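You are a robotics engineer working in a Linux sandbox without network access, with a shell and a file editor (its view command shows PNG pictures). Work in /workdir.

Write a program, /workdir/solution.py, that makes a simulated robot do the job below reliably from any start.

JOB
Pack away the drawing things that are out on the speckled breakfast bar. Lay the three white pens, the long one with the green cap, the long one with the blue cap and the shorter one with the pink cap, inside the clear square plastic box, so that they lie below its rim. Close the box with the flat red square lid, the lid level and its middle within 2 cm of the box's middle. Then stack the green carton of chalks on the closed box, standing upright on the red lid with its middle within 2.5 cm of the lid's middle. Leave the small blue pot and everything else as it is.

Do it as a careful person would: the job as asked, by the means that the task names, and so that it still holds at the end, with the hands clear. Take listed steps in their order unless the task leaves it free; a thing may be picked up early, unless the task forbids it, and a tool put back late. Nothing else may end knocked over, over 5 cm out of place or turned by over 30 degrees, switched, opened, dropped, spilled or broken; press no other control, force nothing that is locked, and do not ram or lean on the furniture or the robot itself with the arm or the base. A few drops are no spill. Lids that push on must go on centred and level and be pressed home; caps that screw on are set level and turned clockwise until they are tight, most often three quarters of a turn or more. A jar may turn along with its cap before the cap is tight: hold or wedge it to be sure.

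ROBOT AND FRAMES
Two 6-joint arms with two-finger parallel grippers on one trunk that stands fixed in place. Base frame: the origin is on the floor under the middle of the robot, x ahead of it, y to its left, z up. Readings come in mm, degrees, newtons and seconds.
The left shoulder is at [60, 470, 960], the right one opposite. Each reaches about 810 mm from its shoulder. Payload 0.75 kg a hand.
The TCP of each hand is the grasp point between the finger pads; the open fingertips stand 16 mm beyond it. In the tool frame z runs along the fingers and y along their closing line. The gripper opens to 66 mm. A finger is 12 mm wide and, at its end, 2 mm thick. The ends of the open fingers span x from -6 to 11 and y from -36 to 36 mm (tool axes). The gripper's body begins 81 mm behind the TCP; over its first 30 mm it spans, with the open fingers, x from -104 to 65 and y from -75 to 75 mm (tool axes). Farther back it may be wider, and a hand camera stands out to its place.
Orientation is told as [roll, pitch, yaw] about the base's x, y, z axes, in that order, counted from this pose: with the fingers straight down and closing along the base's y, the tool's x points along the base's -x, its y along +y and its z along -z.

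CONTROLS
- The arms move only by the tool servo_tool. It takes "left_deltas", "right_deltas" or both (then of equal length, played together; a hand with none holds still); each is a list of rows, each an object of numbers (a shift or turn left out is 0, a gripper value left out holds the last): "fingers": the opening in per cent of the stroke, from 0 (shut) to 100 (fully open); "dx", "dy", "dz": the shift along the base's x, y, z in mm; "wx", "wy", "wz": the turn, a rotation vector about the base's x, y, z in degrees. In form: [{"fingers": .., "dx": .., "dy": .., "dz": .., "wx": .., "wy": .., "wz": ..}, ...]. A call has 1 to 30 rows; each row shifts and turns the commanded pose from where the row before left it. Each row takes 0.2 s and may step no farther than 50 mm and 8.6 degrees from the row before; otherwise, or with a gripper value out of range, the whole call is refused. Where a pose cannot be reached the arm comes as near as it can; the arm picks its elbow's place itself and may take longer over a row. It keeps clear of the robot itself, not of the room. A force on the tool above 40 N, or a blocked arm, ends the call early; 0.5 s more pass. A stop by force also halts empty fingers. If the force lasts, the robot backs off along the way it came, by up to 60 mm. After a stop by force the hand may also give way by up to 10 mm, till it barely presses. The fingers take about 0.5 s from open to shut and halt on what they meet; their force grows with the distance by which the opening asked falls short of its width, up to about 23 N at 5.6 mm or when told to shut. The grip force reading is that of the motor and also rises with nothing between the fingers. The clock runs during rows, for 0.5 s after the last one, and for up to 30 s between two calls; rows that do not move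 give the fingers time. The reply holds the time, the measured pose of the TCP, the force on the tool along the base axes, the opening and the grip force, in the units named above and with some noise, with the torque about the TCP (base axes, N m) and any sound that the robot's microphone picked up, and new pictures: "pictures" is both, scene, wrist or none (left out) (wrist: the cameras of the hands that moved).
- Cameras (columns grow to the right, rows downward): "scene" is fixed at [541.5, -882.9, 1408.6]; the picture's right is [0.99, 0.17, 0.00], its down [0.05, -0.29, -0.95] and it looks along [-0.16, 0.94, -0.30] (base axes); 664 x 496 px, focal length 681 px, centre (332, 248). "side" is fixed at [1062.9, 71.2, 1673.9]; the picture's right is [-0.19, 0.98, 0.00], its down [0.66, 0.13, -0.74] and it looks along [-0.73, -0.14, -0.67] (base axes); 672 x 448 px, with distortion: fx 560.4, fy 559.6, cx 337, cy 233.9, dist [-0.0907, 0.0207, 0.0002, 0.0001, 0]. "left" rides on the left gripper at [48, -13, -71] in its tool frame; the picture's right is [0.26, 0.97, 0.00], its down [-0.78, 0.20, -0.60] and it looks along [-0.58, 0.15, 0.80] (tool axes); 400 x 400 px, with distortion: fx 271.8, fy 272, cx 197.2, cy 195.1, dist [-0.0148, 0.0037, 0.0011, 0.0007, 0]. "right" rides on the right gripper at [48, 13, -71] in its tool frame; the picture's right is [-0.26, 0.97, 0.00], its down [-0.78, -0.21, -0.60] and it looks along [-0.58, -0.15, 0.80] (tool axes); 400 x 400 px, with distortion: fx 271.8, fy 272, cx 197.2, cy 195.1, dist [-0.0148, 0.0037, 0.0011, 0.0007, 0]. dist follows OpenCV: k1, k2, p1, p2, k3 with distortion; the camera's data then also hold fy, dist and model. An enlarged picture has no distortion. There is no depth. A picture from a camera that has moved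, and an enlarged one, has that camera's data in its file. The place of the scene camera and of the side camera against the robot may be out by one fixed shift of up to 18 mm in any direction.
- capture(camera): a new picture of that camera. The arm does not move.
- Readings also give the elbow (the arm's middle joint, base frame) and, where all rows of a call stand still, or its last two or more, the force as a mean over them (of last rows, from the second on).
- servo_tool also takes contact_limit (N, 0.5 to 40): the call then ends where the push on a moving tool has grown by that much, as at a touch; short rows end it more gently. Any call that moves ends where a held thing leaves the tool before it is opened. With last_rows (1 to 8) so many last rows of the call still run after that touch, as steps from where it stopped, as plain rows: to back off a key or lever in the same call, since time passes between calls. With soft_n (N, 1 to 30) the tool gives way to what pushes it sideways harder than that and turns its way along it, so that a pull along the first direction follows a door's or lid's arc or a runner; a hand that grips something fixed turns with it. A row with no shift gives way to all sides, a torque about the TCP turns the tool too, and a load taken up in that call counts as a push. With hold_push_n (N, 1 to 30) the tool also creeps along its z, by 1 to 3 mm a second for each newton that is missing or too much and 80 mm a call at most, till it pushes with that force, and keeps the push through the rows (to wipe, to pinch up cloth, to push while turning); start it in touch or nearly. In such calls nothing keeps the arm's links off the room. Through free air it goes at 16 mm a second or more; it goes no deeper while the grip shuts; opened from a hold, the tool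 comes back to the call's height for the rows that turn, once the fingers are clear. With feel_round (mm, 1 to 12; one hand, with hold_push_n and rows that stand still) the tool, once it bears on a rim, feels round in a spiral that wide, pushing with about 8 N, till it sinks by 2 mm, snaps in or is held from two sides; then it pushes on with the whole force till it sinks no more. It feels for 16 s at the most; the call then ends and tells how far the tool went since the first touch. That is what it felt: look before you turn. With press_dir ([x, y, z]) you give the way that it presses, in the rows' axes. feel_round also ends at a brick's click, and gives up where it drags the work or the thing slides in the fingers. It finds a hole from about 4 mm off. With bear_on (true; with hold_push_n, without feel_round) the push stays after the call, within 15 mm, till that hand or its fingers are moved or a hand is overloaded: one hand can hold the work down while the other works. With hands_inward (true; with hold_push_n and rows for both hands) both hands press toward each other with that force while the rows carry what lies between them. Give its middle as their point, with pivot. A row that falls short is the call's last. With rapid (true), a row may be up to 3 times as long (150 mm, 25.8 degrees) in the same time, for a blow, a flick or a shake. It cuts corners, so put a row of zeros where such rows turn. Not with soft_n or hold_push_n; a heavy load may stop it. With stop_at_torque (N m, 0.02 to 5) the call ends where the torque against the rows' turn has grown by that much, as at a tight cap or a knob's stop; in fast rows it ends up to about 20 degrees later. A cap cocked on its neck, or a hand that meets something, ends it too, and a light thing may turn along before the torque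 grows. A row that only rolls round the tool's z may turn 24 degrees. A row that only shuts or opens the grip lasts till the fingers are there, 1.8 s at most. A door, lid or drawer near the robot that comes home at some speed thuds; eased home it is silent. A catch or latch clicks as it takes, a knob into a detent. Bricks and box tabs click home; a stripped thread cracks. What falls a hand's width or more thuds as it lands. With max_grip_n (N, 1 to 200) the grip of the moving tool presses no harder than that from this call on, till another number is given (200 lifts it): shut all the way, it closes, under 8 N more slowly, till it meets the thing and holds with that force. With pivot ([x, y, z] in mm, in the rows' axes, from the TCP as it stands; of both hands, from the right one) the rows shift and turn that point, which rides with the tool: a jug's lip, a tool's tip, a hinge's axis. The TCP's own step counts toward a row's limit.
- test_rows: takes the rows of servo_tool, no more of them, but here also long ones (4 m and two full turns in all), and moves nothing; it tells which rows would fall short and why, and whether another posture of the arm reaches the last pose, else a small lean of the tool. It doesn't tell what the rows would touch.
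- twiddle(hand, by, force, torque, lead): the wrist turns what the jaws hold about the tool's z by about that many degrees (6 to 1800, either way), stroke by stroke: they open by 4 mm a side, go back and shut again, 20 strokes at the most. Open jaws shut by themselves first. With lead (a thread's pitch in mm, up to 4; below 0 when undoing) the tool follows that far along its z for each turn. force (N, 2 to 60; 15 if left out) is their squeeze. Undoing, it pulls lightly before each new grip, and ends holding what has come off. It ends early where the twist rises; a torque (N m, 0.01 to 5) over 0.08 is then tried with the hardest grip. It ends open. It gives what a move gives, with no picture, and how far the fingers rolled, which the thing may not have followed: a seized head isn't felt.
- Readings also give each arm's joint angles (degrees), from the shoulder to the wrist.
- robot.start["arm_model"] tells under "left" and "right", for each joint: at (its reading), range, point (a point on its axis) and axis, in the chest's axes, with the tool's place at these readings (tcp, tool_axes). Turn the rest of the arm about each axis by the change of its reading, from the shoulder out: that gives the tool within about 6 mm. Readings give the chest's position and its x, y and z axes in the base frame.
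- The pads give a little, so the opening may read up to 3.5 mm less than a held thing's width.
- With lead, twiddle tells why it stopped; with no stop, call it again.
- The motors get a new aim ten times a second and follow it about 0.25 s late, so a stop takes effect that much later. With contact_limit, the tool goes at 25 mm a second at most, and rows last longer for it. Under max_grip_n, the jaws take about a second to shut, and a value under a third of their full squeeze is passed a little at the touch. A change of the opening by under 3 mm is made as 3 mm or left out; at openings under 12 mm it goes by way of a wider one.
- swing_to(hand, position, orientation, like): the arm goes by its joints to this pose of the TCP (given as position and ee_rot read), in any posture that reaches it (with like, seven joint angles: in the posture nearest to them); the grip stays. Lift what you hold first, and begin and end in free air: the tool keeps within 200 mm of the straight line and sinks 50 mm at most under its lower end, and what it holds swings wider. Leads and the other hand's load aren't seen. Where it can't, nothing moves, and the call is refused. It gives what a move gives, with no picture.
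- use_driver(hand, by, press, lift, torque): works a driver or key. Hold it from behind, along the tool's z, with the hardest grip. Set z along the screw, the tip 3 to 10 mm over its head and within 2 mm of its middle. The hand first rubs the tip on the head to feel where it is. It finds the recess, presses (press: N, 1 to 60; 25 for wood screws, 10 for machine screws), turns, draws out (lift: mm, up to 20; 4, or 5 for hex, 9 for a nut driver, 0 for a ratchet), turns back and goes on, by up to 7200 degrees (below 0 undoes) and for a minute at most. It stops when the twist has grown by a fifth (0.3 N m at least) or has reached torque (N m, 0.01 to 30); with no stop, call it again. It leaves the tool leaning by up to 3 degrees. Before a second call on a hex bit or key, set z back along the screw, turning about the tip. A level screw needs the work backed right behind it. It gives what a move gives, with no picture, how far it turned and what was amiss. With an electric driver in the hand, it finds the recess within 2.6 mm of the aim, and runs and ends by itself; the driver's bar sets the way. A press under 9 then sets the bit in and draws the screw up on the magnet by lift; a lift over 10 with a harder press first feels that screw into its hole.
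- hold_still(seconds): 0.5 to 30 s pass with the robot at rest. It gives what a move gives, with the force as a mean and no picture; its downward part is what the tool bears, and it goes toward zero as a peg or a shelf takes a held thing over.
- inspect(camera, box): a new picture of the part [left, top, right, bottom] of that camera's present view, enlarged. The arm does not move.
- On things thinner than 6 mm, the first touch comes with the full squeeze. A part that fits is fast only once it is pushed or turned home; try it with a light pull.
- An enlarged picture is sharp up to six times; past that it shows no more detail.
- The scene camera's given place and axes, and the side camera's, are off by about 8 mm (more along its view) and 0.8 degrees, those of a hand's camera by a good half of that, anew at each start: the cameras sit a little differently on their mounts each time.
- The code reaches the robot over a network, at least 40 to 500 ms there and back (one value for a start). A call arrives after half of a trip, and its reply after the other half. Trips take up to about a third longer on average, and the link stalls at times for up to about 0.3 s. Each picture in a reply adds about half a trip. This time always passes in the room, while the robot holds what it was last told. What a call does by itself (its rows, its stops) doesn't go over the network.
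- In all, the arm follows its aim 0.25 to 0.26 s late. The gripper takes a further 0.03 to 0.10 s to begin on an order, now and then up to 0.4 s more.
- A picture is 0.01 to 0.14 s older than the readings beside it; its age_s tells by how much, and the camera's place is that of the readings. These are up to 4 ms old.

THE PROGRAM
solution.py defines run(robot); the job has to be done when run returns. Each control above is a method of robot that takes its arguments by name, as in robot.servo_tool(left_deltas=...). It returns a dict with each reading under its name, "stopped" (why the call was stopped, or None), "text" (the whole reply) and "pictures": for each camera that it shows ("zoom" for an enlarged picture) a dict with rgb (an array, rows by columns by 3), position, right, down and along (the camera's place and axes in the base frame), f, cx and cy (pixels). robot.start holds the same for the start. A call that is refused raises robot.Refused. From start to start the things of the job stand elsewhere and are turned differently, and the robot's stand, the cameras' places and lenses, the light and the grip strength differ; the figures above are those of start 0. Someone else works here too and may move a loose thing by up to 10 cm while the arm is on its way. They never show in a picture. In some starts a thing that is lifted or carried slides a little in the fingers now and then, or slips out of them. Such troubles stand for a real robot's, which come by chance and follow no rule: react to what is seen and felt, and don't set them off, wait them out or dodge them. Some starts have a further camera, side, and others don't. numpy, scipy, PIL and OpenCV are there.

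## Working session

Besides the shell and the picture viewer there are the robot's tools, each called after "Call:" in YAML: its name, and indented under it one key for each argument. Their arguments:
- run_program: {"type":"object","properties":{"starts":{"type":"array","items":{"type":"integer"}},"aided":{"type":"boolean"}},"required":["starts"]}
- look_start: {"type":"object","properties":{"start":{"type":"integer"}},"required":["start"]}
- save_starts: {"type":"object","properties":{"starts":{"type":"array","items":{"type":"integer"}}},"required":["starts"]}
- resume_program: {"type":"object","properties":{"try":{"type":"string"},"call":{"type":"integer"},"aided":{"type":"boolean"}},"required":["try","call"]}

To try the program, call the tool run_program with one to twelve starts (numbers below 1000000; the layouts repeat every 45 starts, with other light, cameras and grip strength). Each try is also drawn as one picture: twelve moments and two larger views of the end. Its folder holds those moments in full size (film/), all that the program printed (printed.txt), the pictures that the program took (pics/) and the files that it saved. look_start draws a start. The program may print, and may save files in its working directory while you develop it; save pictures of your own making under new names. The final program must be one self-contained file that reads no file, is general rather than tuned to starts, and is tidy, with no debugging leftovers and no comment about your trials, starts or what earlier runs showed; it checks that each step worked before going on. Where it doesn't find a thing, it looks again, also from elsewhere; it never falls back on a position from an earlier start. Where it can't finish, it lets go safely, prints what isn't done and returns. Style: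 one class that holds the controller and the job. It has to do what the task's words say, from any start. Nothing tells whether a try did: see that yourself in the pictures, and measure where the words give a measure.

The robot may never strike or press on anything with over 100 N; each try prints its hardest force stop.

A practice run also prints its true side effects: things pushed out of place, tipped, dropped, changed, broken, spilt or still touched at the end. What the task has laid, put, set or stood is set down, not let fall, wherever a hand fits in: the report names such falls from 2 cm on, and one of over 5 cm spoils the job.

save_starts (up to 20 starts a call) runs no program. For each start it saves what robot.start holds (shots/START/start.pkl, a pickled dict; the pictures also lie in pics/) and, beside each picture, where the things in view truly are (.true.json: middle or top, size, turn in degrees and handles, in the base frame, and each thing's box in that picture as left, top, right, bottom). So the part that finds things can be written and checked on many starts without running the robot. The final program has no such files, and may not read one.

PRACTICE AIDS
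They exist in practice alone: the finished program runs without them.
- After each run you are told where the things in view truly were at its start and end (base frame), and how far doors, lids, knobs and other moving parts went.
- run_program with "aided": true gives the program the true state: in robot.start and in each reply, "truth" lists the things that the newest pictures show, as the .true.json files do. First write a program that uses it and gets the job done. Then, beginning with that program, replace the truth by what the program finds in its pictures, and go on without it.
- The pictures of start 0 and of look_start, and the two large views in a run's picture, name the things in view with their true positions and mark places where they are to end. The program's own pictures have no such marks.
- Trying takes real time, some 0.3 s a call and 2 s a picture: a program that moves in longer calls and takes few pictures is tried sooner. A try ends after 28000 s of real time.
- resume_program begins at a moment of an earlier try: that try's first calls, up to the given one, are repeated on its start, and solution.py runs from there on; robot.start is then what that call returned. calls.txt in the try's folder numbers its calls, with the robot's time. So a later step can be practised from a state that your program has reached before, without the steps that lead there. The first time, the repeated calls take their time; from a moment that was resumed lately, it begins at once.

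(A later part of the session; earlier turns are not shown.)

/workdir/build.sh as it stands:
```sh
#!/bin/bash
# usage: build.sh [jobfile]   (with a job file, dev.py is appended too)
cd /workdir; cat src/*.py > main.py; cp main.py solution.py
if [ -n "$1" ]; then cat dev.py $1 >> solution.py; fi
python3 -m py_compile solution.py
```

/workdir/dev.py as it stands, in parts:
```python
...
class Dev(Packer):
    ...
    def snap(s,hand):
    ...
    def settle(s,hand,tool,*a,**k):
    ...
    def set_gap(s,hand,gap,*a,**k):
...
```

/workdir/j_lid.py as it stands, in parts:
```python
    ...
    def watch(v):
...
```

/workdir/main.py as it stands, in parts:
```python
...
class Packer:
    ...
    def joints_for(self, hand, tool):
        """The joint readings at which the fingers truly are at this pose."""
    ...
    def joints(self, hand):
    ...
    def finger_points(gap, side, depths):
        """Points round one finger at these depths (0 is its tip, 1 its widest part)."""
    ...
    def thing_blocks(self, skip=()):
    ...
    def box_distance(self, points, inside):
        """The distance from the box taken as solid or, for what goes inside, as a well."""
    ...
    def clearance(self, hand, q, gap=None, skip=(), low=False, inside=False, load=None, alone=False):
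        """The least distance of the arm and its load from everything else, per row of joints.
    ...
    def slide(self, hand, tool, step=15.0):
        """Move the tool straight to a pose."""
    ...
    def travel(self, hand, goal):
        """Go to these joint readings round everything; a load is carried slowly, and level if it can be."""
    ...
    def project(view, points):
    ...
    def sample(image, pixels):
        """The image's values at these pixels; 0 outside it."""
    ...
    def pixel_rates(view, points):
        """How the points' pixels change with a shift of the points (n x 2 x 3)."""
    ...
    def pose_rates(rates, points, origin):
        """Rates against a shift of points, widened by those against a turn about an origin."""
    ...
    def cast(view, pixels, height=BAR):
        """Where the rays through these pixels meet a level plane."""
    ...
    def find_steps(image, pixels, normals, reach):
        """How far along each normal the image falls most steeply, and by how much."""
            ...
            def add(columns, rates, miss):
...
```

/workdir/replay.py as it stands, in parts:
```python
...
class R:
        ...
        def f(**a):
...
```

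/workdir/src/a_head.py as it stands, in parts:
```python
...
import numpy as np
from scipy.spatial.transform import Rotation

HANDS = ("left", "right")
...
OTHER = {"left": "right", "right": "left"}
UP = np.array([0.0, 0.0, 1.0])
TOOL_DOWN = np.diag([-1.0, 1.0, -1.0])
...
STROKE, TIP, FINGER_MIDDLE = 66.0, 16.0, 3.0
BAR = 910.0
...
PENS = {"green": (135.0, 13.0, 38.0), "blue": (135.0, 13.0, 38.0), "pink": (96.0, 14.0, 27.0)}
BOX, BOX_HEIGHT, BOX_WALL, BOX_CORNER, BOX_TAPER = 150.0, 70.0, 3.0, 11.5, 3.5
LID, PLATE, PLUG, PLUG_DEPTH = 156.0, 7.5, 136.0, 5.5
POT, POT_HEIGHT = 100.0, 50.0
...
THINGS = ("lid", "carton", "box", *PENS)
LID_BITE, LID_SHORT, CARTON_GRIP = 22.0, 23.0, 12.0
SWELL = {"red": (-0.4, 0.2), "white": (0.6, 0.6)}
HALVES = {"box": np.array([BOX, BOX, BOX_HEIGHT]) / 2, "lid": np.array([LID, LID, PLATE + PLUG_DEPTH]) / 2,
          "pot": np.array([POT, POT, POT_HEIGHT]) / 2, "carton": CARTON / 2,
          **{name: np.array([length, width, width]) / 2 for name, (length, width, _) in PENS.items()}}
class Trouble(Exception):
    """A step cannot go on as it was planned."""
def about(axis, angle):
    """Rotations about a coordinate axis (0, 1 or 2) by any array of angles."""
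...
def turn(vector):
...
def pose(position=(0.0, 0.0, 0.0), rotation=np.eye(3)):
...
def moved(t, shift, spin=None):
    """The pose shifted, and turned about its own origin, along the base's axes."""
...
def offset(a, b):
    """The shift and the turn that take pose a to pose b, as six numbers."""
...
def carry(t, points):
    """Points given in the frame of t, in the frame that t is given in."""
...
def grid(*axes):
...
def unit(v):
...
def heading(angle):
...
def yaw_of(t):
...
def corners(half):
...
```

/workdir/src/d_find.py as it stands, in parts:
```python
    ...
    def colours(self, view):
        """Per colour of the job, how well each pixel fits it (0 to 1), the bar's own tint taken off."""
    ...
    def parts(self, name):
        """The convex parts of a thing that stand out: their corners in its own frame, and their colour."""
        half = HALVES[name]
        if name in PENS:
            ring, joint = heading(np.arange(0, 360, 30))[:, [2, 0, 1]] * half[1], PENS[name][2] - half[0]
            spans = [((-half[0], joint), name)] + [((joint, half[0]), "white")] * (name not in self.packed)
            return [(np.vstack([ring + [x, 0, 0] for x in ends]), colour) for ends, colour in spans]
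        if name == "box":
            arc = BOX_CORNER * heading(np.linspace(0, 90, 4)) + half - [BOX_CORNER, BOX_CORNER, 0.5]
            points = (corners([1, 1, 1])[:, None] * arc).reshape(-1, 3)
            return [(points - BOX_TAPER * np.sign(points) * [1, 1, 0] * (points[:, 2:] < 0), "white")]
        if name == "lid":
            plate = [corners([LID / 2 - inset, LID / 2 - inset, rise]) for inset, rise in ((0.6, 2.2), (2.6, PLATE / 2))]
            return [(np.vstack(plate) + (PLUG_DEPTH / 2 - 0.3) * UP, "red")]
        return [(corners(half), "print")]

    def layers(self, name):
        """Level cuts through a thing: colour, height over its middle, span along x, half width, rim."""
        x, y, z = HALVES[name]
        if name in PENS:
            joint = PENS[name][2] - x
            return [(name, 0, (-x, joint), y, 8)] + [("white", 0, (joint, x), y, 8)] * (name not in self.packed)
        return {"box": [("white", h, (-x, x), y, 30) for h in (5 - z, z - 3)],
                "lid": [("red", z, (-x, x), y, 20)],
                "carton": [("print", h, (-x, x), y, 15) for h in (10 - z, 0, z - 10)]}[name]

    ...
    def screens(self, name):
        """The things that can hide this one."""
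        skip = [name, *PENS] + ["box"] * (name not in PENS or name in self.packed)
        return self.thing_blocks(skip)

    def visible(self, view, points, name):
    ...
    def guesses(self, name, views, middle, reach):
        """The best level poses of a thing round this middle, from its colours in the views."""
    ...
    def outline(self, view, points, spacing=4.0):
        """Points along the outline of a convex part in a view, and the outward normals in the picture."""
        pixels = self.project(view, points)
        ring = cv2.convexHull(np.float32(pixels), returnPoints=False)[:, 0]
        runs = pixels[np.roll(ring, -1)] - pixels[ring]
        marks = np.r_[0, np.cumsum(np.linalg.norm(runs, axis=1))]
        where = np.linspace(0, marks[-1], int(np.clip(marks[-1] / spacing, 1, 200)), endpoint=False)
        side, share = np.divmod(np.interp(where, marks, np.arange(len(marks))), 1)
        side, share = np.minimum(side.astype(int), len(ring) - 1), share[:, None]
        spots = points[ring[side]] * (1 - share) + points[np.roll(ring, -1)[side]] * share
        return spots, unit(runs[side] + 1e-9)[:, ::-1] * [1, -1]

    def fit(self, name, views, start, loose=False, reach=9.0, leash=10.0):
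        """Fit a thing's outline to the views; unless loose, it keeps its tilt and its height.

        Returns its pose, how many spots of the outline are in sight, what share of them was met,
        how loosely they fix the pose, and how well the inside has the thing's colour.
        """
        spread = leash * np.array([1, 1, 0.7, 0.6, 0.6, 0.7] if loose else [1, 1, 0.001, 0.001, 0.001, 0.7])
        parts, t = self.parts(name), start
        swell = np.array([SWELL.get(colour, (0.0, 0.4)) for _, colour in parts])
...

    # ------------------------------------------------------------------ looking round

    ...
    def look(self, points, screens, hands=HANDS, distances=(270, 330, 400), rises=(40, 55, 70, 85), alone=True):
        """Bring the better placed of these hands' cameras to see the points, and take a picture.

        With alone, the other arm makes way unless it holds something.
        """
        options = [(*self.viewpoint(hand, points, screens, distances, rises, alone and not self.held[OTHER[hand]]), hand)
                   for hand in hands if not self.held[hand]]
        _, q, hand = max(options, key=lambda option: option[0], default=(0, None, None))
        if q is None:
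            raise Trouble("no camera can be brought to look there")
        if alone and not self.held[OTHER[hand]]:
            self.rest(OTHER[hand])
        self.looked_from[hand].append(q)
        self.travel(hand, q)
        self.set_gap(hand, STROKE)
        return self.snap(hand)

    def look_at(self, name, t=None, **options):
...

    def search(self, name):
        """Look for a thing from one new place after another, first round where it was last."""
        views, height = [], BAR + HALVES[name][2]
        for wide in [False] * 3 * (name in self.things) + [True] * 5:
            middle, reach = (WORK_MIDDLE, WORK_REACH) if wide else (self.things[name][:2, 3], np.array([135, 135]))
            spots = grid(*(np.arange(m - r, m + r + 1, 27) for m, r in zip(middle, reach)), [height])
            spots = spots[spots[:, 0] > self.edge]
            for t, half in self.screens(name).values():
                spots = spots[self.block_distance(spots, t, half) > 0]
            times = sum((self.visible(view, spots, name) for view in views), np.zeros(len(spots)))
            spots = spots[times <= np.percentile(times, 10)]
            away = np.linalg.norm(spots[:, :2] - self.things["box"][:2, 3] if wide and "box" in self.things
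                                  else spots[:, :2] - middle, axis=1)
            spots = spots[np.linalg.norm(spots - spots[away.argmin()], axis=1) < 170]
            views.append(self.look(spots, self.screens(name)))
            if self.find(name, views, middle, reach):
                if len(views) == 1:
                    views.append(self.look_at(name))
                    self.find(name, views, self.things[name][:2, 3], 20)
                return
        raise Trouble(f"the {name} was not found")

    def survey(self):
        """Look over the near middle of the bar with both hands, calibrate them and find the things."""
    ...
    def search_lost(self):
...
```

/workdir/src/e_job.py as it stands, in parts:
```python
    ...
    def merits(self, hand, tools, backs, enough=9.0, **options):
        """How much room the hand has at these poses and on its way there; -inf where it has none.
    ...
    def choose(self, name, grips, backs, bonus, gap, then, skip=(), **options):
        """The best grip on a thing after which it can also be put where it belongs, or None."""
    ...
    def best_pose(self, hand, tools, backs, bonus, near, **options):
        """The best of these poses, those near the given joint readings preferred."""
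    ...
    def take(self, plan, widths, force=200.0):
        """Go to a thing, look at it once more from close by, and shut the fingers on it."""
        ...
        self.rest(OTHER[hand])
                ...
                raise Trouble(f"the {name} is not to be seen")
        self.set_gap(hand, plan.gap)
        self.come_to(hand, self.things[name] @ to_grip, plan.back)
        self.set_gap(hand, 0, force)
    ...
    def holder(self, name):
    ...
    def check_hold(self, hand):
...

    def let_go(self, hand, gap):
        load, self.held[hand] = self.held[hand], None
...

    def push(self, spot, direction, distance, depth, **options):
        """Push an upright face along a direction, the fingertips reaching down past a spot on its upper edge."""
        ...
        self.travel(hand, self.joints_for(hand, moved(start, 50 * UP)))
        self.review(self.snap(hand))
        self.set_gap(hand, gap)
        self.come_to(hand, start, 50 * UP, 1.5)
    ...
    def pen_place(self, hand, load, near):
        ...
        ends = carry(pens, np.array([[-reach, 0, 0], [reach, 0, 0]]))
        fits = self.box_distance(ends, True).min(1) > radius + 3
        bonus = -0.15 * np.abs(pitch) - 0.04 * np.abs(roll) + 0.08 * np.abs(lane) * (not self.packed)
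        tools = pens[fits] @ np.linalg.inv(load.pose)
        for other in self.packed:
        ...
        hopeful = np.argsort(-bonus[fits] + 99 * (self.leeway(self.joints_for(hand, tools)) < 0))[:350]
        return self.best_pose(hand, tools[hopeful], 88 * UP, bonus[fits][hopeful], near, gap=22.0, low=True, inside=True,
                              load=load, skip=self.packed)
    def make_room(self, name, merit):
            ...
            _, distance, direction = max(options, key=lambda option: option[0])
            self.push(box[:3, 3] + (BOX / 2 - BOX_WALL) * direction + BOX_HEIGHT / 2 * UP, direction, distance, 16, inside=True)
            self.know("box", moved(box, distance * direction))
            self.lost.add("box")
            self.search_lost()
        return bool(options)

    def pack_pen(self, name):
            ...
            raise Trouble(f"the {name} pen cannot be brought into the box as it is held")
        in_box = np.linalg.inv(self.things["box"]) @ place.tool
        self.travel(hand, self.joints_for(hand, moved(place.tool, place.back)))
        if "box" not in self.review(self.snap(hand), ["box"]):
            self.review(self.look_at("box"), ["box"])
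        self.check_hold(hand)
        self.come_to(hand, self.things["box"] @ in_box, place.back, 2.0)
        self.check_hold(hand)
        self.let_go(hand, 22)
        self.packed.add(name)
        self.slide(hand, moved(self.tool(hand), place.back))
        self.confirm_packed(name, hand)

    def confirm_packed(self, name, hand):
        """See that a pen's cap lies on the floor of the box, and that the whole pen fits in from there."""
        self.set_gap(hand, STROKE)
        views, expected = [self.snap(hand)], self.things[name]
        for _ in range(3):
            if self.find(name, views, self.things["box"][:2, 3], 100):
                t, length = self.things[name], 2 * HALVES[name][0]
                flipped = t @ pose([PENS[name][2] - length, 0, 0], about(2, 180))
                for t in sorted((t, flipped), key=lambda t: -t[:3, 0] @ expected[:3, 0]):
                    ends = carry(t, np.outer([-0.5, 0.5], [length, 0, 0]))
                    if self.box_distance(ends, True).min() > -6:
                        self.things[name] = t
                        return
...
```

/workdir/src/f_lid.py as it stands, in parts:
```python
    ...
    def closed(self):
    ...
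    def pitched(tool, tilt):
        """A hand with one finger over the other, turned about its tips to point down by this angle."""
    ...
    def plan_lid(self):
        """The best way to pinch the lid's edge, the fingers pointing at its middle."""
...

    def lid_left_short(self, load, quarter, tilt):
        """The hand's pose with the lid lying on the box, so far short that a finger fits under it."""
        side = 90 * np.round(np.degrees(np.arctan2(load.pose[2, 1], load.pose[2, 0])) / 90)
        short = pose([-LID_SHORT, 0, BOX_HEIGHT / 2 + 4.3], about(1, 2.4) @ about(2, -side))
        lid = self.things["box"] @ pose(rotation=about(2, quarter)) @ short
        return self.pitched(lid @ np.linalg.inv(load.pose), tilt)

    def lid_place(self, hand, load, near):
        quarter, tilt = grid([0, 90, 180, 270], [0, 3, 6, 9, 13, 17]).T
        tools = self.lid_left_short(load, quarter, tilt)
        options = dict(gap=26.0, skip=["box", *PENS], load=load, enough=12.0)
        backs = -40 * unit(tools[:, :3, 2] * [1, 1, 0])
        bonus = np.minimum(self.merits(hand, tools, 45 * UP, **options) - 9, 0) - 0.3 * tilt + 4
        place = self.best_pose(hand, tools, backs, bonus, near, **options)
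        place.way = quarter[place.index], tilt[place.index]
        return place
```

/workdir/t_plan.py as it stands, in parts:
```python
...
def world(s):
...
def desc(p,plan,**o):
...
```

View /workdir/v/sv.png

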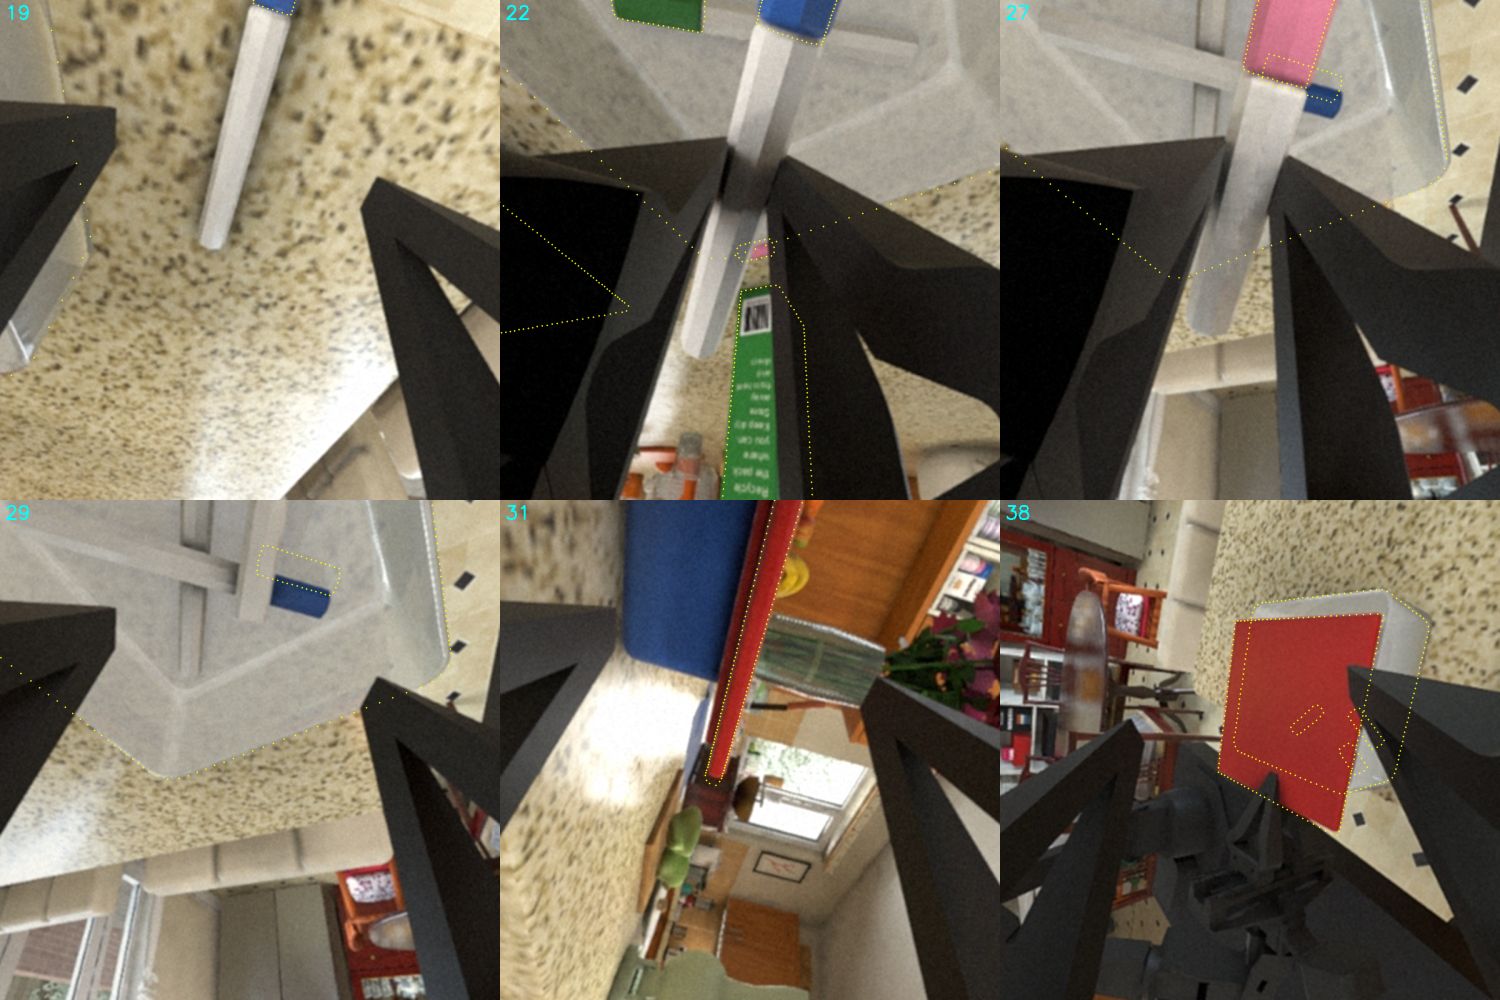

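```bash
cd /workdir
python3 - <<'E'
import re
s=open('src/d_find.py').read()
def sub(a,b):
    global s
    assert s.count(a)==1,(s.count(a),a)
    s=s.replace(a,b)
sub('''            spans = [((-half[0], joint), name)] + [((joint, half[0]), "white")] * (name not in self.packed)
''','''            spans = ((-half[0], joint), name), ((joint, half[0]), "white")
''')
sub('''            return [(name, 0, (-x, joint), y, 8)] + [("white", 0, (joint, x), y, 8)] * (name not in self.packed)
''','''            return [(name, 0, (-x, joint), y, 8), ("white", 0, (joint, x), y, 8)]
''')
sub('''        skip = [name, *PENS] + ["box"] * (name not in PENS or name in self.packed)
        return self.thing_blocks(skip)
''','''        return self.thing_blocks([name, *PENS] + ["box"] * (name not in PENS))
''')
sub("1, 200)), endpoint=False)","1, 1200)), endpoint=False)")
i=s.index('    def fit(self'); j=s.index('    # ------------------------------------------------------------------ looking round')
s=s[:i]+'''    def fit(self, name, views, start, freedom, reach=9.0):
        """Fit a thing's outline to the views; the columns of freedom say how it may shift and turn.

        Returns its pose, how many spots of the outline are in sight, what share of them was met,
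        how loosely they fix the pose, and how well the inside of each part has its colour.
        """
        parts, t = self.parts(name), start
        swell = np.array([SWELL.get(colour, (0.0, 0.4)) for _, colour in parts])
        prior = np.linalg.inv(block_diag(freedom @ freedom.T, np.diag(swell[:, 1] ** 2)))
        for reach in (reach, reach, 0.6 * reach, 0.4 * reach, 3.0, 2.5):
            rates, miss, count = [np.zeros((0, len(prior)))], [np.zeros(0)], 0
            for view in views:
                for k, (part, colour) in enumerate(parts):
                    points, normals = self.outline(view, carry(t, part))
                    seen = self.visible(view, points, name)
                    if not seen.any():
                        continue
                    points, normals = points[seen], normals[seen]
                    pixels = self.project(view, points) + swell[k, 0] * normals
                    shift, fall = self.find_steps(self.colours(view)[colour], pixels, normals, round(2 * reach) / 2)
                    rate = self.pose_rates(self.pixel_rates(view, points), points, t[:3, 3])
                    rate = np.c_[np.sum(rate * normals[..., None], 1), np.eye(len(parts))[[k] * len(points)]]
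                    good, count = fall > (0.15 if colour == "white" else 0.2), count + len(points)
                    rates.append(rate[good])
                    miss.append(shift[good])
            rates, miss, step = np.vstack(rates), np.concatenate(miss), np.zeros(len(prior))
            gone = np.r_[offset(start, t), np.zeros(len(parts))]
            for scale in (2 * reach, reach, reach / 2, max(reach / 3, 1.2)):
                weight = 0.4 / (1 + ((rates @ step - miss) / scale) ** 2) ** 2
                normal = (rates.T * weight) @ rates + prior
                step = np.linalg.solve(normal, (rates.T * weight) @ miss - prior @ gone)
            t = moved(t, step[:3], step[3:6])
        found = Record(pose=t, count=count, met=np.sum(np.abs(rates @ step - miss) < 1.6) / (count + 5),
                       doubt=np.sqrt(np.linalg.eigvalsh(np.linalg.inv(normal)[:6, :6]).max()),
                       fillings=self.fillings(name, views, t))
        found.filling = min(found.fillings, default=0.0)
        found.good = found.met > 0.5 and found.filling > 0.55
        return found

    def fillings(self, name, views, t):
        """For each part in sight, how well the views show its colour where it would be at this pose."""
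        shares = []
        for part, colour in self.parts(name):
            inside = part.mean(0) + grid(*[np.linspace(-0.4, 0.4, 5)] * 3) * np.ptp(part, axis=0) * [1, 0.7, 0.7]
            points = carry(t, inside)
            values = np.concatenate([self.sample(self.colours(view)[colour], self.project(view, points))
                                     [self.visible(view, points, name)] for view in views])
            if len(values) >= 10:
                shares.append(values.mean())
        return shares

    def find(self, name, views, middle, reach):
        """Look for a thing in these views, round a place; says whether it is now known."""
        rests = {"lid": [POT_HEIGHT, BOX_HEIGHT - PLUG_DEPTH / 2, 0.0],
                 "carton": [0.0, BOX_HEIGHT + PLATE] if self.closed() else [0.0]}
        fits = [self.fit(name, views, guess, 10 * (LOOSE if name == "lid" else LEVEL))
                for rest in rests.get(name, [0.0])
                for guess in self.guesses(name, views, np.r_[middle[:2], BAR + rest + HALVES[name][2]], reach)]
        fits = [f for f in fits if f.good and f.doubt < 2.5 and len(f.fillings) == len(self.parts(name))]
        if fits:
            self.know(name, max(fits, key=lambda f: f.met * f.filling).pose)
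        return bool(fits)

    def know(self, name, t):
        """Note where a thing is; what lies in the box goes along with it."""
        if name == "box" and name in self.things:
            t = t @ pose(rotation=about(2, -90 * np.round(yaw_of(np.linalg.inv(self.things[name]) @ t) / 90)))
            for pen in self.packed:
                self.things[pen] = t @ np.linalg.inv(self.things[name]) @ self.things[pen]
        self.things[name] = t
        self.lost.discard(name)

    def review(self, view, target=None):
        """Check the known places against a view; says whether it shows the target in its place.

        A small shift of the target is taken over from a steep view. Raises Trouble if a thing has gone.
        """
        confirmed, gone = False, set()
        for name in [name for name in THINGS if name not in self.packed | self.lost and not self.holder(name)]:
            found = self.fit(name, [view], self.things[name], 3 * LEVEL)
            shift = np.abs(offset(self.things[name], found.pose)).max()
            if not found.good or shift > 8:
                if found.count >= 40 and found.fillings and (found.met < 0.2 or found.filling < 0.3 or found.good):
                    gone.add(name)
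            elif name == target and found.doubt < 2.0:
                confirmed = True
                if shift > 2 and view.placed and unit(view.pose[:3, 3] - found.pose[:3, 3])[2] > 0.5:
                    self.know(name, found.pose)
        self.lost |= gone
        if gone:
            raise Trouble(f"not seen where expected: {', '.join(sorted(gone))}")
        return confirmed

    def cap_in_box(self, name, view):
        """Whether the view shows a pen's cap through the box's opening and over its floor."""
        box, half = self.things["box"], BOX / 2 - BOX_WALL
        spots = carry(box, grid(*[np.arange(2 - half, half, 1.5)] * 2, [12 - BOX_HEIGHT / 2]))
        pixels = self.project(view, spots)
        at_rim = carry(np.linalg.inv(box), self.cast(view, pixels, BAR + BOX_HEIGHT))
        seen = self.visible(view, spots, "box") & (np.abs(at_rim[:, :2]).max(1) < half)
        area = 1.5 ** 2 * np.sum(seen & (self.sample(self.colours(view)[name], pixels) > 0.6))
        return area > 0.25 * PENS[name][1] * PENS[name][2]

'''+s[j:]
sub('''    def search(self, name):
        """Look for a thing from one new place after another, first round where it was last."""
        views, height = [], BAR + HALVES[name][2]
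''','''    def verify(self, name, hand):
        """See a thing in its place, if possible from where this hand is; raises Trouble if it isn't."""
        if not self.review(self.snap(hand), name) and not self.review(self.look_at(name), name):
            self.lost.add(name)
            raise Trouble(f"the {name} is not to be seen in its place")

    def measure(self, names, views):
        """Fit things anew that were handled, adding views till their poses are certain."""
        for attempt in range(4):
            if attempt or not views:
                views = [*views, self.look_at(names[0], rises=(30, 40, 55))]
            fits = {}
            for name in names:
                freedom = 10 * (LOOSE if name != "box" else LEVEL)
                fits[name] = self.fit(name, views, self.things[name], freedom, 14.0)
                if fits[name].good:
                    self.know(name, fits[name].pose)
            unsure = {name for name, found in fits.items() if not found.good or found.doubt > 1.0}
            if len(views) >= 2 and not unsure:
                return
        self.lost |= {name for name in unsure if not fits[name].good}
        if self.lost:
            raise Trouble(f"not seen where expected: {', '.join(sorted(self.lost))}")

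    def search(self, name):
        """Look for a thing from one new place after another, first round where it was last."""
        views, height = [], BAR + HALVES[name][2]
        if name in PENS and name in self.things and self.box_distance(self.things[name][:3, 3] * [1, 1, 0] + height * UP, False) < 70:
            if any(self.cap_in_box(name, self.look_at("box", rises=(70, 85))) for _ in range(2)):
                return self.note_packed(name)
''')
open('src/d_find.py','w').write(s)

s=open('src/a_head.py').read()
sub("from scipy.spatial.transform import Rotation\n","from scipy.linalg import block_diag\nfrom scipy.spatial.transform import Rotation\n")
sub("LID_BITE, LID_SHORT, CARTON_GRIP = 22.0, 23.0, 12.0\n","""LID_BITE, CARTON_GRIP = 22.0, 12.0
LEVEL, LOOSE = np.diag([1, 1, 0.001, 0.001, 0.001, 0.7]), np.diag([1, 1, 0.7, 0.6, 0.6, 0.7])
IN_GRIP = np.diag([10.0, 1.5, 10.0, 2.0, 8.0, 1.5])
PATIENCE = 12
""")
open('src/a_head.py','w').write(s)

s=open('src/e_job.py').read()
i=s.index('        self.rest(OTHER[hand])\n        for attempt in range(2):'); j=s.index('        self.set_gap(hand, plan.gap)\n        self.come_to')
s=s[:i]+'''        for verified in (False, True):
            self.rest(OTHER[hand])
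            hover = self.joints_for(hand, moved(self.things[name] @ to_grip, plan.back))
            if np.abs(hover - self.joints(hand)).max() > 5:
                self.set_gap(hand, next((gap for gap in (STROKE, 45) if self.clearance(hand, hover, gap)[0] > 12), plan.gap))
                self.travel(hand, hover)
            if not verified:
                self.verify(name, hand)
'''+s[j:]
sub('''    def let_go(self, hand, gap):''','''    def watch(self, hand, view):
        """Learn from a view how the load sits in this hand; says whether the view showed it."""
        self.check_hold(hand)
        load, tool = self.held[hand], self.tool(hand)
        freedom = block_diag(tool[:3, :3], tool[:3, :3]) @ IN_GRIP
        found = self.fit(load.name, [view], tool @ load.pose, freedom, 20.0)
        if found.good and found.doubt < 2.5:
            load.pose = np.linalg.inv(tool) @ found.pose
        return found.good and found.doubt < 2.5

    def lower(self, hand, onto, goal, heights):
        """Bring a load down by steps to the tool pose that goal gives, watched by the other hand."""
        name = self.held[hand].name
        for attempt in range(4):
            points = np.vstack([carry(t, corners(half)) for t, half in
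                                (self.thing_blocks()[thing] for thing in (name, onto))])
            view = self.look(points, self.thing_blocks([name, onto, "box", *PENS]), rises=(30, 40, 55))
            if self.watch(hand, view) and self.review(view, onto):
                break
        else:
            raise Trouble(f"the {name} and the {onto} are not both to be seen")
        for height in heights:
            self.slide(hand, moved(goal(), height * UP), 7)
            self.settle(hand, moved(goal(), height * UP), 1.0, 3)
            view = self.snap(OTHER[hand])
            if not self.watch(hand, view):
                raise Trouble(f"the {name} is no longer seen in the fingers")
            self.review(view, onto)

    def let_go(self, hand, gap):''')
i=s.index('        in_box = np.linalg.inv(self.things["box"]) @ place.tool')
s=s[:i]+'''        in_box = np.linalg.inv(self.things["box"]) @ place.tool
        self.travel(hand, self.joints_for(hand, moved(place.tool, place.back)))
        self.check_hold(hand)
        self.verify("box", hand)
        goal = self.things["box"] @ in_box
        for height, within in ((55, 2.5), (13, 3.0)):
            self.slide(hand, moved(goal, height * UP), 12)
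            if self.settle(hand, moved(goal, height * UP), within, 2) > 7:
                raise Trouble(f"the {name} pen does not go down into the box")
        self.slide(hand, goal, 6)
        self.check_hold(hand)
        self.let_go(hand, 22)
        self.lost.add(name)
        self.slide(hand, moved(self.tool(hand), place.back))
        self.set_gap(hand, STROKE)
        if self.cap_in_box(name, self.snap(hand)):
            self.note_packed(name)

    def note_packed(self, name):
        t = self.things[name]
        self.know(name, pose(np.r_[t[:2, 3], BAR + BOX_WALL + HALVES[name][2]], about(2, yaw_of(t))))
        self.packed.add(name)

'''
sub("return self.best_pose(hand, tools[hopeful], 88 * UP,","return self.best_pose(hand, tools[hopeful], 115 * UP,")
sub('''        fits = self.box_distance(ends, True).min(1) > radius + 3
        bonus = -0.15 * np.abs(pitch) - 0.04 * np.abs(roll) + 0.08 * np.abs(lane) * (not self.packed)
''','''        spare = self.box_distance(ends, True).min(1) - radius
        fits = spare > 3
        bonus = (0.3 * np.minimum(spare - 10, 0) - 0.15 * np.abs(pitch) - 0.04 * np.abs(roll)
                 + 0.08 * np.abs(lane) * (not self.packed))
''')
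open('src/e_job.py','w').write(s)

s=open('src/f_lid.py').read()
i=s.index('    def lid_left_short')
s=s[:i]+'''    def lid_left_short(self, load, quarter, tilt):
        """The hand's pose with the lid lying on the box, so far short that a finger fits under it."""
        tool = np.linalg.inv(load.pose)
        side = 90 * np.round(np.degrees(np.arctan2(tool[1, 2], tool[0, 2])) / 90)
        bite = LID / 2 + (carry(tool, self.finger_points(0, 1, [0])) @ heading(side)).max()
        short = max(bite - (LID - BOX) / 2 + 5, 14.0)
        lid = pose([-short, 0, BOX_HEIGHT / 2 + 4.3], about(1, LID_SLOPE) @ about(2, -side))
        return self.pitched(self.things["box"] @ pose(rotation=about(2, quarter)) @ lid @ tool, tilt)

    def lid_place(self, hand, load, near):
        quarter, tilt = grid([0, 90, 180, 270], [2, 5, 9, 13, 17]).T
        tools = self.lid_left_short(load, quarter, tilt)
        options = dict(gap=30.0, skip=["box", *PENS], load=load, enough=12.0)
        backs = -40 * unit(tools[:, :3, 2] * [1, 1, 0])
        bonus = np.minimum(self.merits(hand, tools, 55 * UP, **options) - 9, 0) - 0.3 * tilt + 4
        place = self.best_pose(hand, tools, backs, bonus, near, **options)
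        place.way = quarter[place.index], tilt[place.index]
        return place

    def lay_lid(self):
        """Carry the lid to the box and leave it lying on the rim, a little short of its seat."""
        if not self.holder("lid"):
            plan = self.plan_lid()
            if not plan:
                raise Trouble("no hand can get at the lid")
            hand = self.take(plan, (5, 17))
            flat = self.pitched(self.tool(hand), -1.0) @ self.held[hand].pose
            self.held[hand].pose = np.linalg.inv(self.pitched(self.tool(hand), -1.0)) @ flat
            self.slide(hand, moved(self.pitched(self.tool(hand), 1.0), 40 * UP), 8)
        hand = self.holder("lid")
        self.check_hold(hand)
        load = self.held[hand]
        place = self.lid_place(hand, load, self.joints(hand))
        if not np.isfinite(place.merit):
            raise Trouble("the lid cannot be brought onto the box as it is held")

        def touching():
            """The pose in which the far end of the lid, as it is held, comes down on the rim."""
            tool = self.lid_left_short(load, *place.way)
            lowest = carry(tool @ load.pose, corners([LID / 2 - 6, LID / 2 - 6, 0]) - UP)[:, 2].min()
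            return moved(tool, max(BAR + BOX_HEIGHT - lowest, 0) * UP)

        self.travel(hand, self.joints_for(hand, moved(touching(), 32 * UP)))
        self.lower(hand, "box", touching, (18, 7))
        lying = self.lid_left_short(load, *place.way)
        self.slide(hand, touching(), 5)
        self.check_hold(hand)
        self.let_go(hand, 30)
        self.slide(hand, lying, 5)
        self.settle(hand, lying, 1.5, 2)
        self.slide(hand, moved(lying, -40 * unit(lying[:3, 2] * [1, 1, 0])), 8)
        self.things["lid"] = self.pitched(lying, LID_SLOPE - 1) @ load.pose
        self.measure(["lid", "box"], [self.snap(OTHER[hand])])

    def close_box(self):
        """Bring the lid one step nearer to its seat: carry it over, or push it home along the rim."""
        seat, lid = self.seat(), self.things["lid"]
        miss = offset(lid, seat)
        shift = miss[:3] @ seat[:3, :3]
        sunk = carry(lid, corners([LID / 2 - 3, LID / 2 - 3, 0]) - UP)[:, 2].min() < BAR + BOX_HEIGHT - 4
        if self.holder("lid") or np.abs(shift).max() > 45 or (sunk and self.plan_lid()):
            return self.lay_lid()
        axis = np.abs(shift[:2]).argmax()
        direction = np.sign(shift[axis]) * seat[:3, axis]
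        distance = abs(shift[axis]) + 0.5 * abs(miss[5]) + 0.5
        spot = np.r_[(lid[:3, 3] + (abs(shift[axis]) + 0.5 - distance - LID / 2) * direction)[:2], BAR + BOX_HEIGHT + 13]
        self.push(spot, direction, distance, 12, "lid", skip=["lid"])
        self.things["lid"] = moved(seat, -shift[1 - axis] * seat[:3, 1 - axis])
        self.measure(["lid", "box"], [])

'''
sub('''            flat = self.pitched(self.tool(hand), -1.0) @ self.held[hand].pose
            self.held[hand].pose = np.linalg.inv(self.pitched(self.tool(hand), -1.0)) @ flat
''','''            self.held[hand].pose = np.linalg.inv(self.pitched(np.linalg.inv(plan.load.pose), -1.0))
''')
open('src/f_lid.py','w').write(s)
s=open('src/a_head.py').read()
sub("LID_BITE, CARTON_GRIP = 22.0, 12.0","LID_BITE, LID_SLOPE, CARTON_GRIP = 22.0, 2.4, 12.0")
open('src/a_head.py','w').write(s)
s=open('src/e_job.py').read()
sub("def push(self, spot, direction, distance, depth, **options):","def push(self, spot, direction, distance, depth, name, **options):")
sub("        self.review(self.snap(hand))\n","        self.review(self.snap(hand), name)\n")
sub('direction, distance, 16, inside=True)','direction, distance, 16, "box", inside=True)')
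sub('''            self.lost.add("box")
            self.search_lost()
''','''            self.measure(["box"], [])
''')
open('src/e_job.py','w').write(s)

open('src/g_carton.py','w').write('''    # ------------------------------------------------------------------ the carton

    def carton_seat(self):
        return self.things["lid"][:3, 3] + (HALVES["lid"][2] + HALVES["carton"][2]) * UP

    def stacked(self):
        carton = self.things["carton"]
        miss = np.abs(carton[:3, 3] - self.carton_seat())
        return not self.holder("carton") and np.hypot(*miss[:2]) < 15 and miss[2] < 8 and carton[2, 2] > 0.99

    def plan_carton(self):
        """The best way to take the carton by its broad faces, over its middle."""
        lean, skew, flip, depth = grid(np.arange(-90, 91, 7.5), [-12, -6, 0, 6, 12], [0, 180], [24, 40]).T
        axes = about(1, lean) @ about(0, skew) @ about(2, flip) @ TOOL_DOWN
        pads = (HALVES["carton"][2] - depth)[:, None] * UP
        grips = self.things["carton"] @ pose(pads - axes @ [FINGER_MIDDLE, 0, 5], axes)
        bonus = -0.02 * np.abs(lean) - 0.6 * np.abs(skew) - 0.05 * depth
        backs = -75 * unit(grips[:, :3, 2] - 0.3 * UP)
        return self.choose("carton", grips, backs, bonus, 62.0, self.carton_place, enough=15.0)

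    def carton_on_lid(self, load, yaw):
        return pose(self.carton_seat(), about(2, yaw)) @ np.linalg.inv(load.pose)

    def carton_place(self, hand, load, near):
        yaws = np.arange(0, 360, 10)
        tools = self.carton_on_lid(load, yaws)
        options = dict(gap=62.0, skip=["box", "lid", *PENS], load=load, enough=15.0)
        backs = -65 * unit(tools[:, :3, 2] * [1, 1, 0.5] - 0.25 * UP)
        bonus = np.minimum(self.merits(hand, tools, 35 * UP, **options) - 9, 0)
        place = self.best_pose(hand, tools, backs, bonus, near, **options)
        place.yaw = yaws[place.index]
        return place

    def stack_carton(self):
        if not self.holder("carton"):
            plan = self.plan_carton()
            if not plan:
                raise Trouble("no hand can get at the carton")
            hand = self.take(plan, (30, 48), CARTON_GRIP)
            self.slide(hand, moved(self.tool(hand), 15 * UP), 8)
        hand = self.holder("carton")
        self.check_hold(hand)
        load = self.held[hand]
        place = self.carton_place(hand, load, self.joints(hand))
        if not np.isfinite(place.merit):
            raise Trouble("the carton cannot be brought onto the lid as it is held")
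        self.travel(hand, self.joints_for(hand, moved(place.tool, 30 * UP)))
        self.lower(hand, "lid", lambda: self.carton_on_lid(load, place.yaw), (10,))
        self.slide(hand, moved(self.carton_on_lid(load, place.yaw), -1.5 * UP), 4)
        self.check_hold(hand)
        self.let_go(hand, STROKE)
        self.slide(hand, moved(self.tool(hand), place.back), 10)
        self.measure(["carton", "lid"], [self.snap(OTHER[hand])])

    # ------------------------------------------------------------------ the job

    def work(self):
        """Do the next step that is open; says whether the job is done."""
        if self.box_home is None:
            self.survey()
        self.search_lost()
        pens = [name for name in PENS if name not in self.packed]
        if pens:
            self.pack_pen(next(filter(self.holder, pens), pens[0]))
        elif not self.closed():
            self.close_box()
        elif not self.stacked():
            self.stack_carton()
        else:
            for hand in HANDS:
                self.rest(hand)
            return True
        return False

    def run(self):
        troubles = 0
        for _ in range(3 * PATIENCE):
            try:
                if self.work():
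                    print("The pens are in the box, the lid is on and the carton stands on it.")
                    return
            except Trouble as trouble:
                print(f"Trouble: {trouble}.")
                troubles += 1
                if troubles == PATIENCE:
                    break
        print("Not done.")
''')
E
sed -i "s/for n in 'survey search.*/for n in 'survey search review verify measure take push plan_pen make_room pack_pen cap_in_box plan_lid close_box lay_lid lower watch stack_carton plan_carton recover give_up'.split():/" dev.py
cat > j_all.py <<'E'
def job(d): d.run()
E
./build.sh j_all.py; python3 replay.py runs/009_start0 30
cat > t_plan3.py <<'E'
from t_plan import *
for s in map(int,sys.argv[1:]):
    p=world(s)
    for n in PENS: p.things[n]=moved(p.things['box'],-25*UP); p.packed.add(n)
    p.things['lid']=p.seat()
    t=time.time(); plan=p.plan_carton(); o=f'{s} {p.things["carton"][:2,3]} {desc(p,plan)}'
    if plan:
        h=plan.hand
        g=p.things['carton']@np.linalg.inv(plan.load.pose); pl=p.carton_place(plan.hand,plan.load,p.joints_for(plan.hand,g))
        o+=f' | m{pl.merit:.1f} yaw{pl.yaw:.0f} q{np.round(p.joints_for(plan.hand,pl.tool)).astype(int)}'
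    print(o,'%.1fs'%(time.time()-t))
E
timeout 500 python3 t_plan3.py $(seq 0 29)
```

```text
[0 t0 w0]  > survey
[3 t7 w0]   snap left #0 False  q [ 44  17  52  24  79 121]
[5 t11 w0]   snap left #1 False  q [ 33 -12  89  18  68 130]
[7 t15 w0]   snap left #2 False  q [ 61  -4  86 -29  58 155]
[9 t19 w0]   snap left #3 False  q [ 66  34  30 -29  76 151]
[11 t23 w0]   snap left #4 False  q [ 50  29  47  10  50 141]
[13 t27 w0]   snap left #5 False  q [56  2 87 39 40 85]
[16 t39 w1]   snap left #6 False  q [  77   10   71  -42   73 -110]
[18 t42 w1]   snap left #7 False  q [  55   26   36  -23   92 -150]
[22 t57 w1]   snap right #8 False  q [37 -6 94 43 54 97]
[24 t61 w1]   snap right #9 False  q [ 27  10  58  28  94 115]
[26 t64 w1]   snap right #10 False  q [ 47   9  68 -14  64 155]
[28 t68 w1]   snap right #11 False  q [ 65  30  37 -28  72 150]
[30 t72 w1]   snap right #12 False  q [ 52  29  46   4  50 149]
[32 t75 w1]   snap right #13 False  q [ 77   7  81 -25  35 160]
[34 t80 w1]   snap right #14 False  q [76  9 73 -5 75 68]
[37 t90 w2]   snap right #15 False  q [ 71  12  68 -48  89 -96]
[37 t90 w13]   know lid [453.4 -52.6 966.1] yaw -0.0 tilt 0.2 
[37 t90 w14]   know carton [ 658.5   93.4 1000. ] yaw -0.0 tilt 0.0 
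[37 t90 w16]   know box [401.8 178.3 945. ] yaw 8.4 tilt 0.0 
[37 t90 w20]   know green [365.3  67.3 916.5] yaw 0.0 tilt 0.0 
[37 t90 w26]   know blue [365.8 318.  916.5] yaw 0.5 tilt 0.0 
[37 t90 w32]   know pink [553.8 149.2 917. ] yaw 89.4 tilt 0.0 
[37 t90 w33]  > pack_pen green
[37 t90 w33]   > plan_pen green
[37 t90 w35]   < plan_pen merit 9.5 left
[37 t90 w35]   > take
parted at 39/152: servo_tool
0 [655.  96.] l m15.5 g62 z[ 0.92  0.   -0.38] c20 q[ 43  45  42 -56  49  64] | m16.2 yaw30 q[ 65  12  81 -67  94  95] 0.2s
1 [582. 112.] l m16.2 g62 z[ 0.71  0.   -0.71] c29 q[ 43  36  45 -32  66  48] | m16.9 yaw20 q[ 62  10  71 -44  91  78] 0.2s
2 [ 690. -179.] r m12.2 g62 z[ 1.  0. -0.] c19 q[  34   38   70 -114   38  120] | m15.9 yaw350 q[ 81  26  74 -90  91 101] 0.1s
3 [ 570. -238.] r m16.6 g62 z[ 0.5   0.   -0.87] c19 q[ 29  23  61 -15  70  31] | m17.4 yaw50 q[52 -1 79 -1 72  3] 0.2s
4 [592. -93.] r m15.9 g62 z[ 0.79  0.   -0.61] c20 q[ 45  38  46 -40  61  54] | m17.3 yaw20 q[ 67  22  58 -40  65  53] 0.1s
5 [ 674. -122.] r m15.5 g62 z[ 0.92  0.   -0.38] c19 q[ 39  44  44 -55  46  62] | m16.7 yaw350 q[ 70  28  56 -66  83  81] 0.1s
6 [667. -99.] r m15.2 g62 z[ 0.97  0.   -0.26] c19 q[ 42  45  47 -70  44  77] | m16.4 yaw340 q[ 77  33  53 -75  98  88] 0.1s
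7 [643. 191.] l m16.2 g62 z[ 0.71  0.   -0.71] c58 q[ 32  36  45 -26  61  37] | m16.9 yaw30 q[ 56  17  62 -45  95  79] 0.1s
8 [ 709. -223.] r m15.5 g62 z[ 0.92  0.   -0.38] c19 q[ 28  36  58 -53  33  60] | m16.3 yaw350 q[ 65  15  77 -67  75  86] 0.1s
9 [ 679. -126.] r m14.8 g62 z[ 0.99  0.   -0.13] c19 q[ 40  42  59 -91  39 -83] | m16.2 yaw340 q[ 78  29  66 -82  97 -84] 0.1s
10 [583. -58.] r m15.9 g62 z[ 0.79  0.   -0.61] c52 q[  49   44   36  -41   66 -126] | m16.8 yaw350 q[  75   22   59  -52   92 -101] 0.1s
11 [726. 160.] l m15.3 g62 z[ 0.97  0.   -0.26] c27 q[ 33  48  41 -63  37  67] | m16.0 yaw30 q[ 62  17  79 -75  91  96] 0.1s
12 [ 521. -239.] r m16.4 g62 z[ 0.61  0.   -0.79] c68 q[ 34  10  83 -24  57  42] | m17.9 yaw40 q[43 11 67 -2 65  3] 0.2s
13 [ 592. -201.] r m16.4 g62 z[ 0.61  0.   -0.79] c19 q[ 33  28  56 -22  65  37] | m17.4 yaw40 q[50  3 77 -7 63 12] 0.2s
14 [570. -33.] r m15.7 g62 z[ 0.87  0.   -0.5 ] c60 q[ 53  45  38 -51  63  62] | m16.8 yaw350 q[ 71  21  63 -59  85  80] 0.1s
15 [ 677. -102.] r m14.9 g62 z[ 0.99  0.   -0.13] c19 q[ 42  46  50 -85  41  91] | m16.2 yaw340 q[ 77  30  63 -82  96  94] 0.1s
16 [667. 242.] l m16.3 g62 z[ 0.71  0.   -0.71] c59 q[ 26  35  48 -22  58  31] | m16.4 yaw330 q[ 34 -20 104  -4  50   5] 0.2s
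17 [676. 137.] l m15.8 g62 z[ 0.87  0.   -0.5 ] c19 q[ 37  45  37 -41  52  49] | m16.2 yaw30 q[ 63  12  77 -60  94  91] 0.1s
18 [570. -21.] r m15.4 g62 z[ 0.92  0.   -0.38] c56 q[ 54  45  43 -61  59  72] | m16.7 yaw340 q[ 75  25  62 -68  96  89] 0.1s
19 [678.  93.] l m15.2 g62 z[ 0.97  0.   -0.26] c19 q[ 42  49  39 -66  45  71] | m16.2 yaw40 q[ 61  20  74 -74  99  97] 0.1s
20 [686.  69.] l m13.5 g62 z[ 1.  0. -0.] c19 q[ 44  56  36 -92  44  93] | m15.7 yaw30 q[ 65  19  86 -89  95 105] 0.1s
21 [ 692. -111.] r m11.7 g62 z[ 1.  0. -0.] c19 q[  40   48   52 -101   41  104] | m16.1 yaw340 q[ 76  31  67 -89  96  98] 0.1s
22 [694. 100.] l m15.1 g62 z[ 0.97  0.   -0.26] c52 q[  40   52   35  -65   44 -111] | m16.1 yaw20 q[ 71  24  68 -75  91 -87] 0.1s
23 [584. 136.] l m16.2 g62 z[ 0.71  0.   -0.71] c53 q[ 41  32  53 -32  63  48] | m16.7 yaw20 q[ 69   7  75 -45  95  84] 0.1s
24 [565.  80.] l m16.2 g62 z[ 0.71  0.   -0.71] c30 q[  47   39   41  -34   70 -129] | m16.8 yaw20 q[  60    9   73  -44   89 -102] 0.1s
25 [650.  33.] l m13.4 g62 z[ 1.  0. -0.] c40 q[ 49  56  35 -91  49  92] | m16.2 yaw20 q[ 78  36  58 -89  98  94] 0.1s
26 [ 641. -193.] r m15.7 g62 z[ 0.87  0.   -0.5 ] c19 q[ 34  28  68 -48  41  59] | m17.1 yaw50 q[54  2 90 -8 28  9] 0.1s
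27 [ 559. -248.] r m16.8 g62 z[ 0.38  0.   -0.92] c19 q[ 28  25  55 -10  80  28] | m17.6 yaw50 q[54  8 65 -2 84  4] 0.2s
28 [621.  37.] l m15.2 g62 z[ 0.97  0.   -0.26] c19 q[ 50  49  39 -69  52  75] | m15.8 yaw20 q[ 73   7  93 -75  91 100] 0.1s
29 [639. -77.] r m15.5 g62 z[ 0.92  0.   -0.38] c40 q[ 45  45  41 -57  51  65] | m16.4 yaw340 q[ 77  26  59 -68  98  89] 0.1s
```

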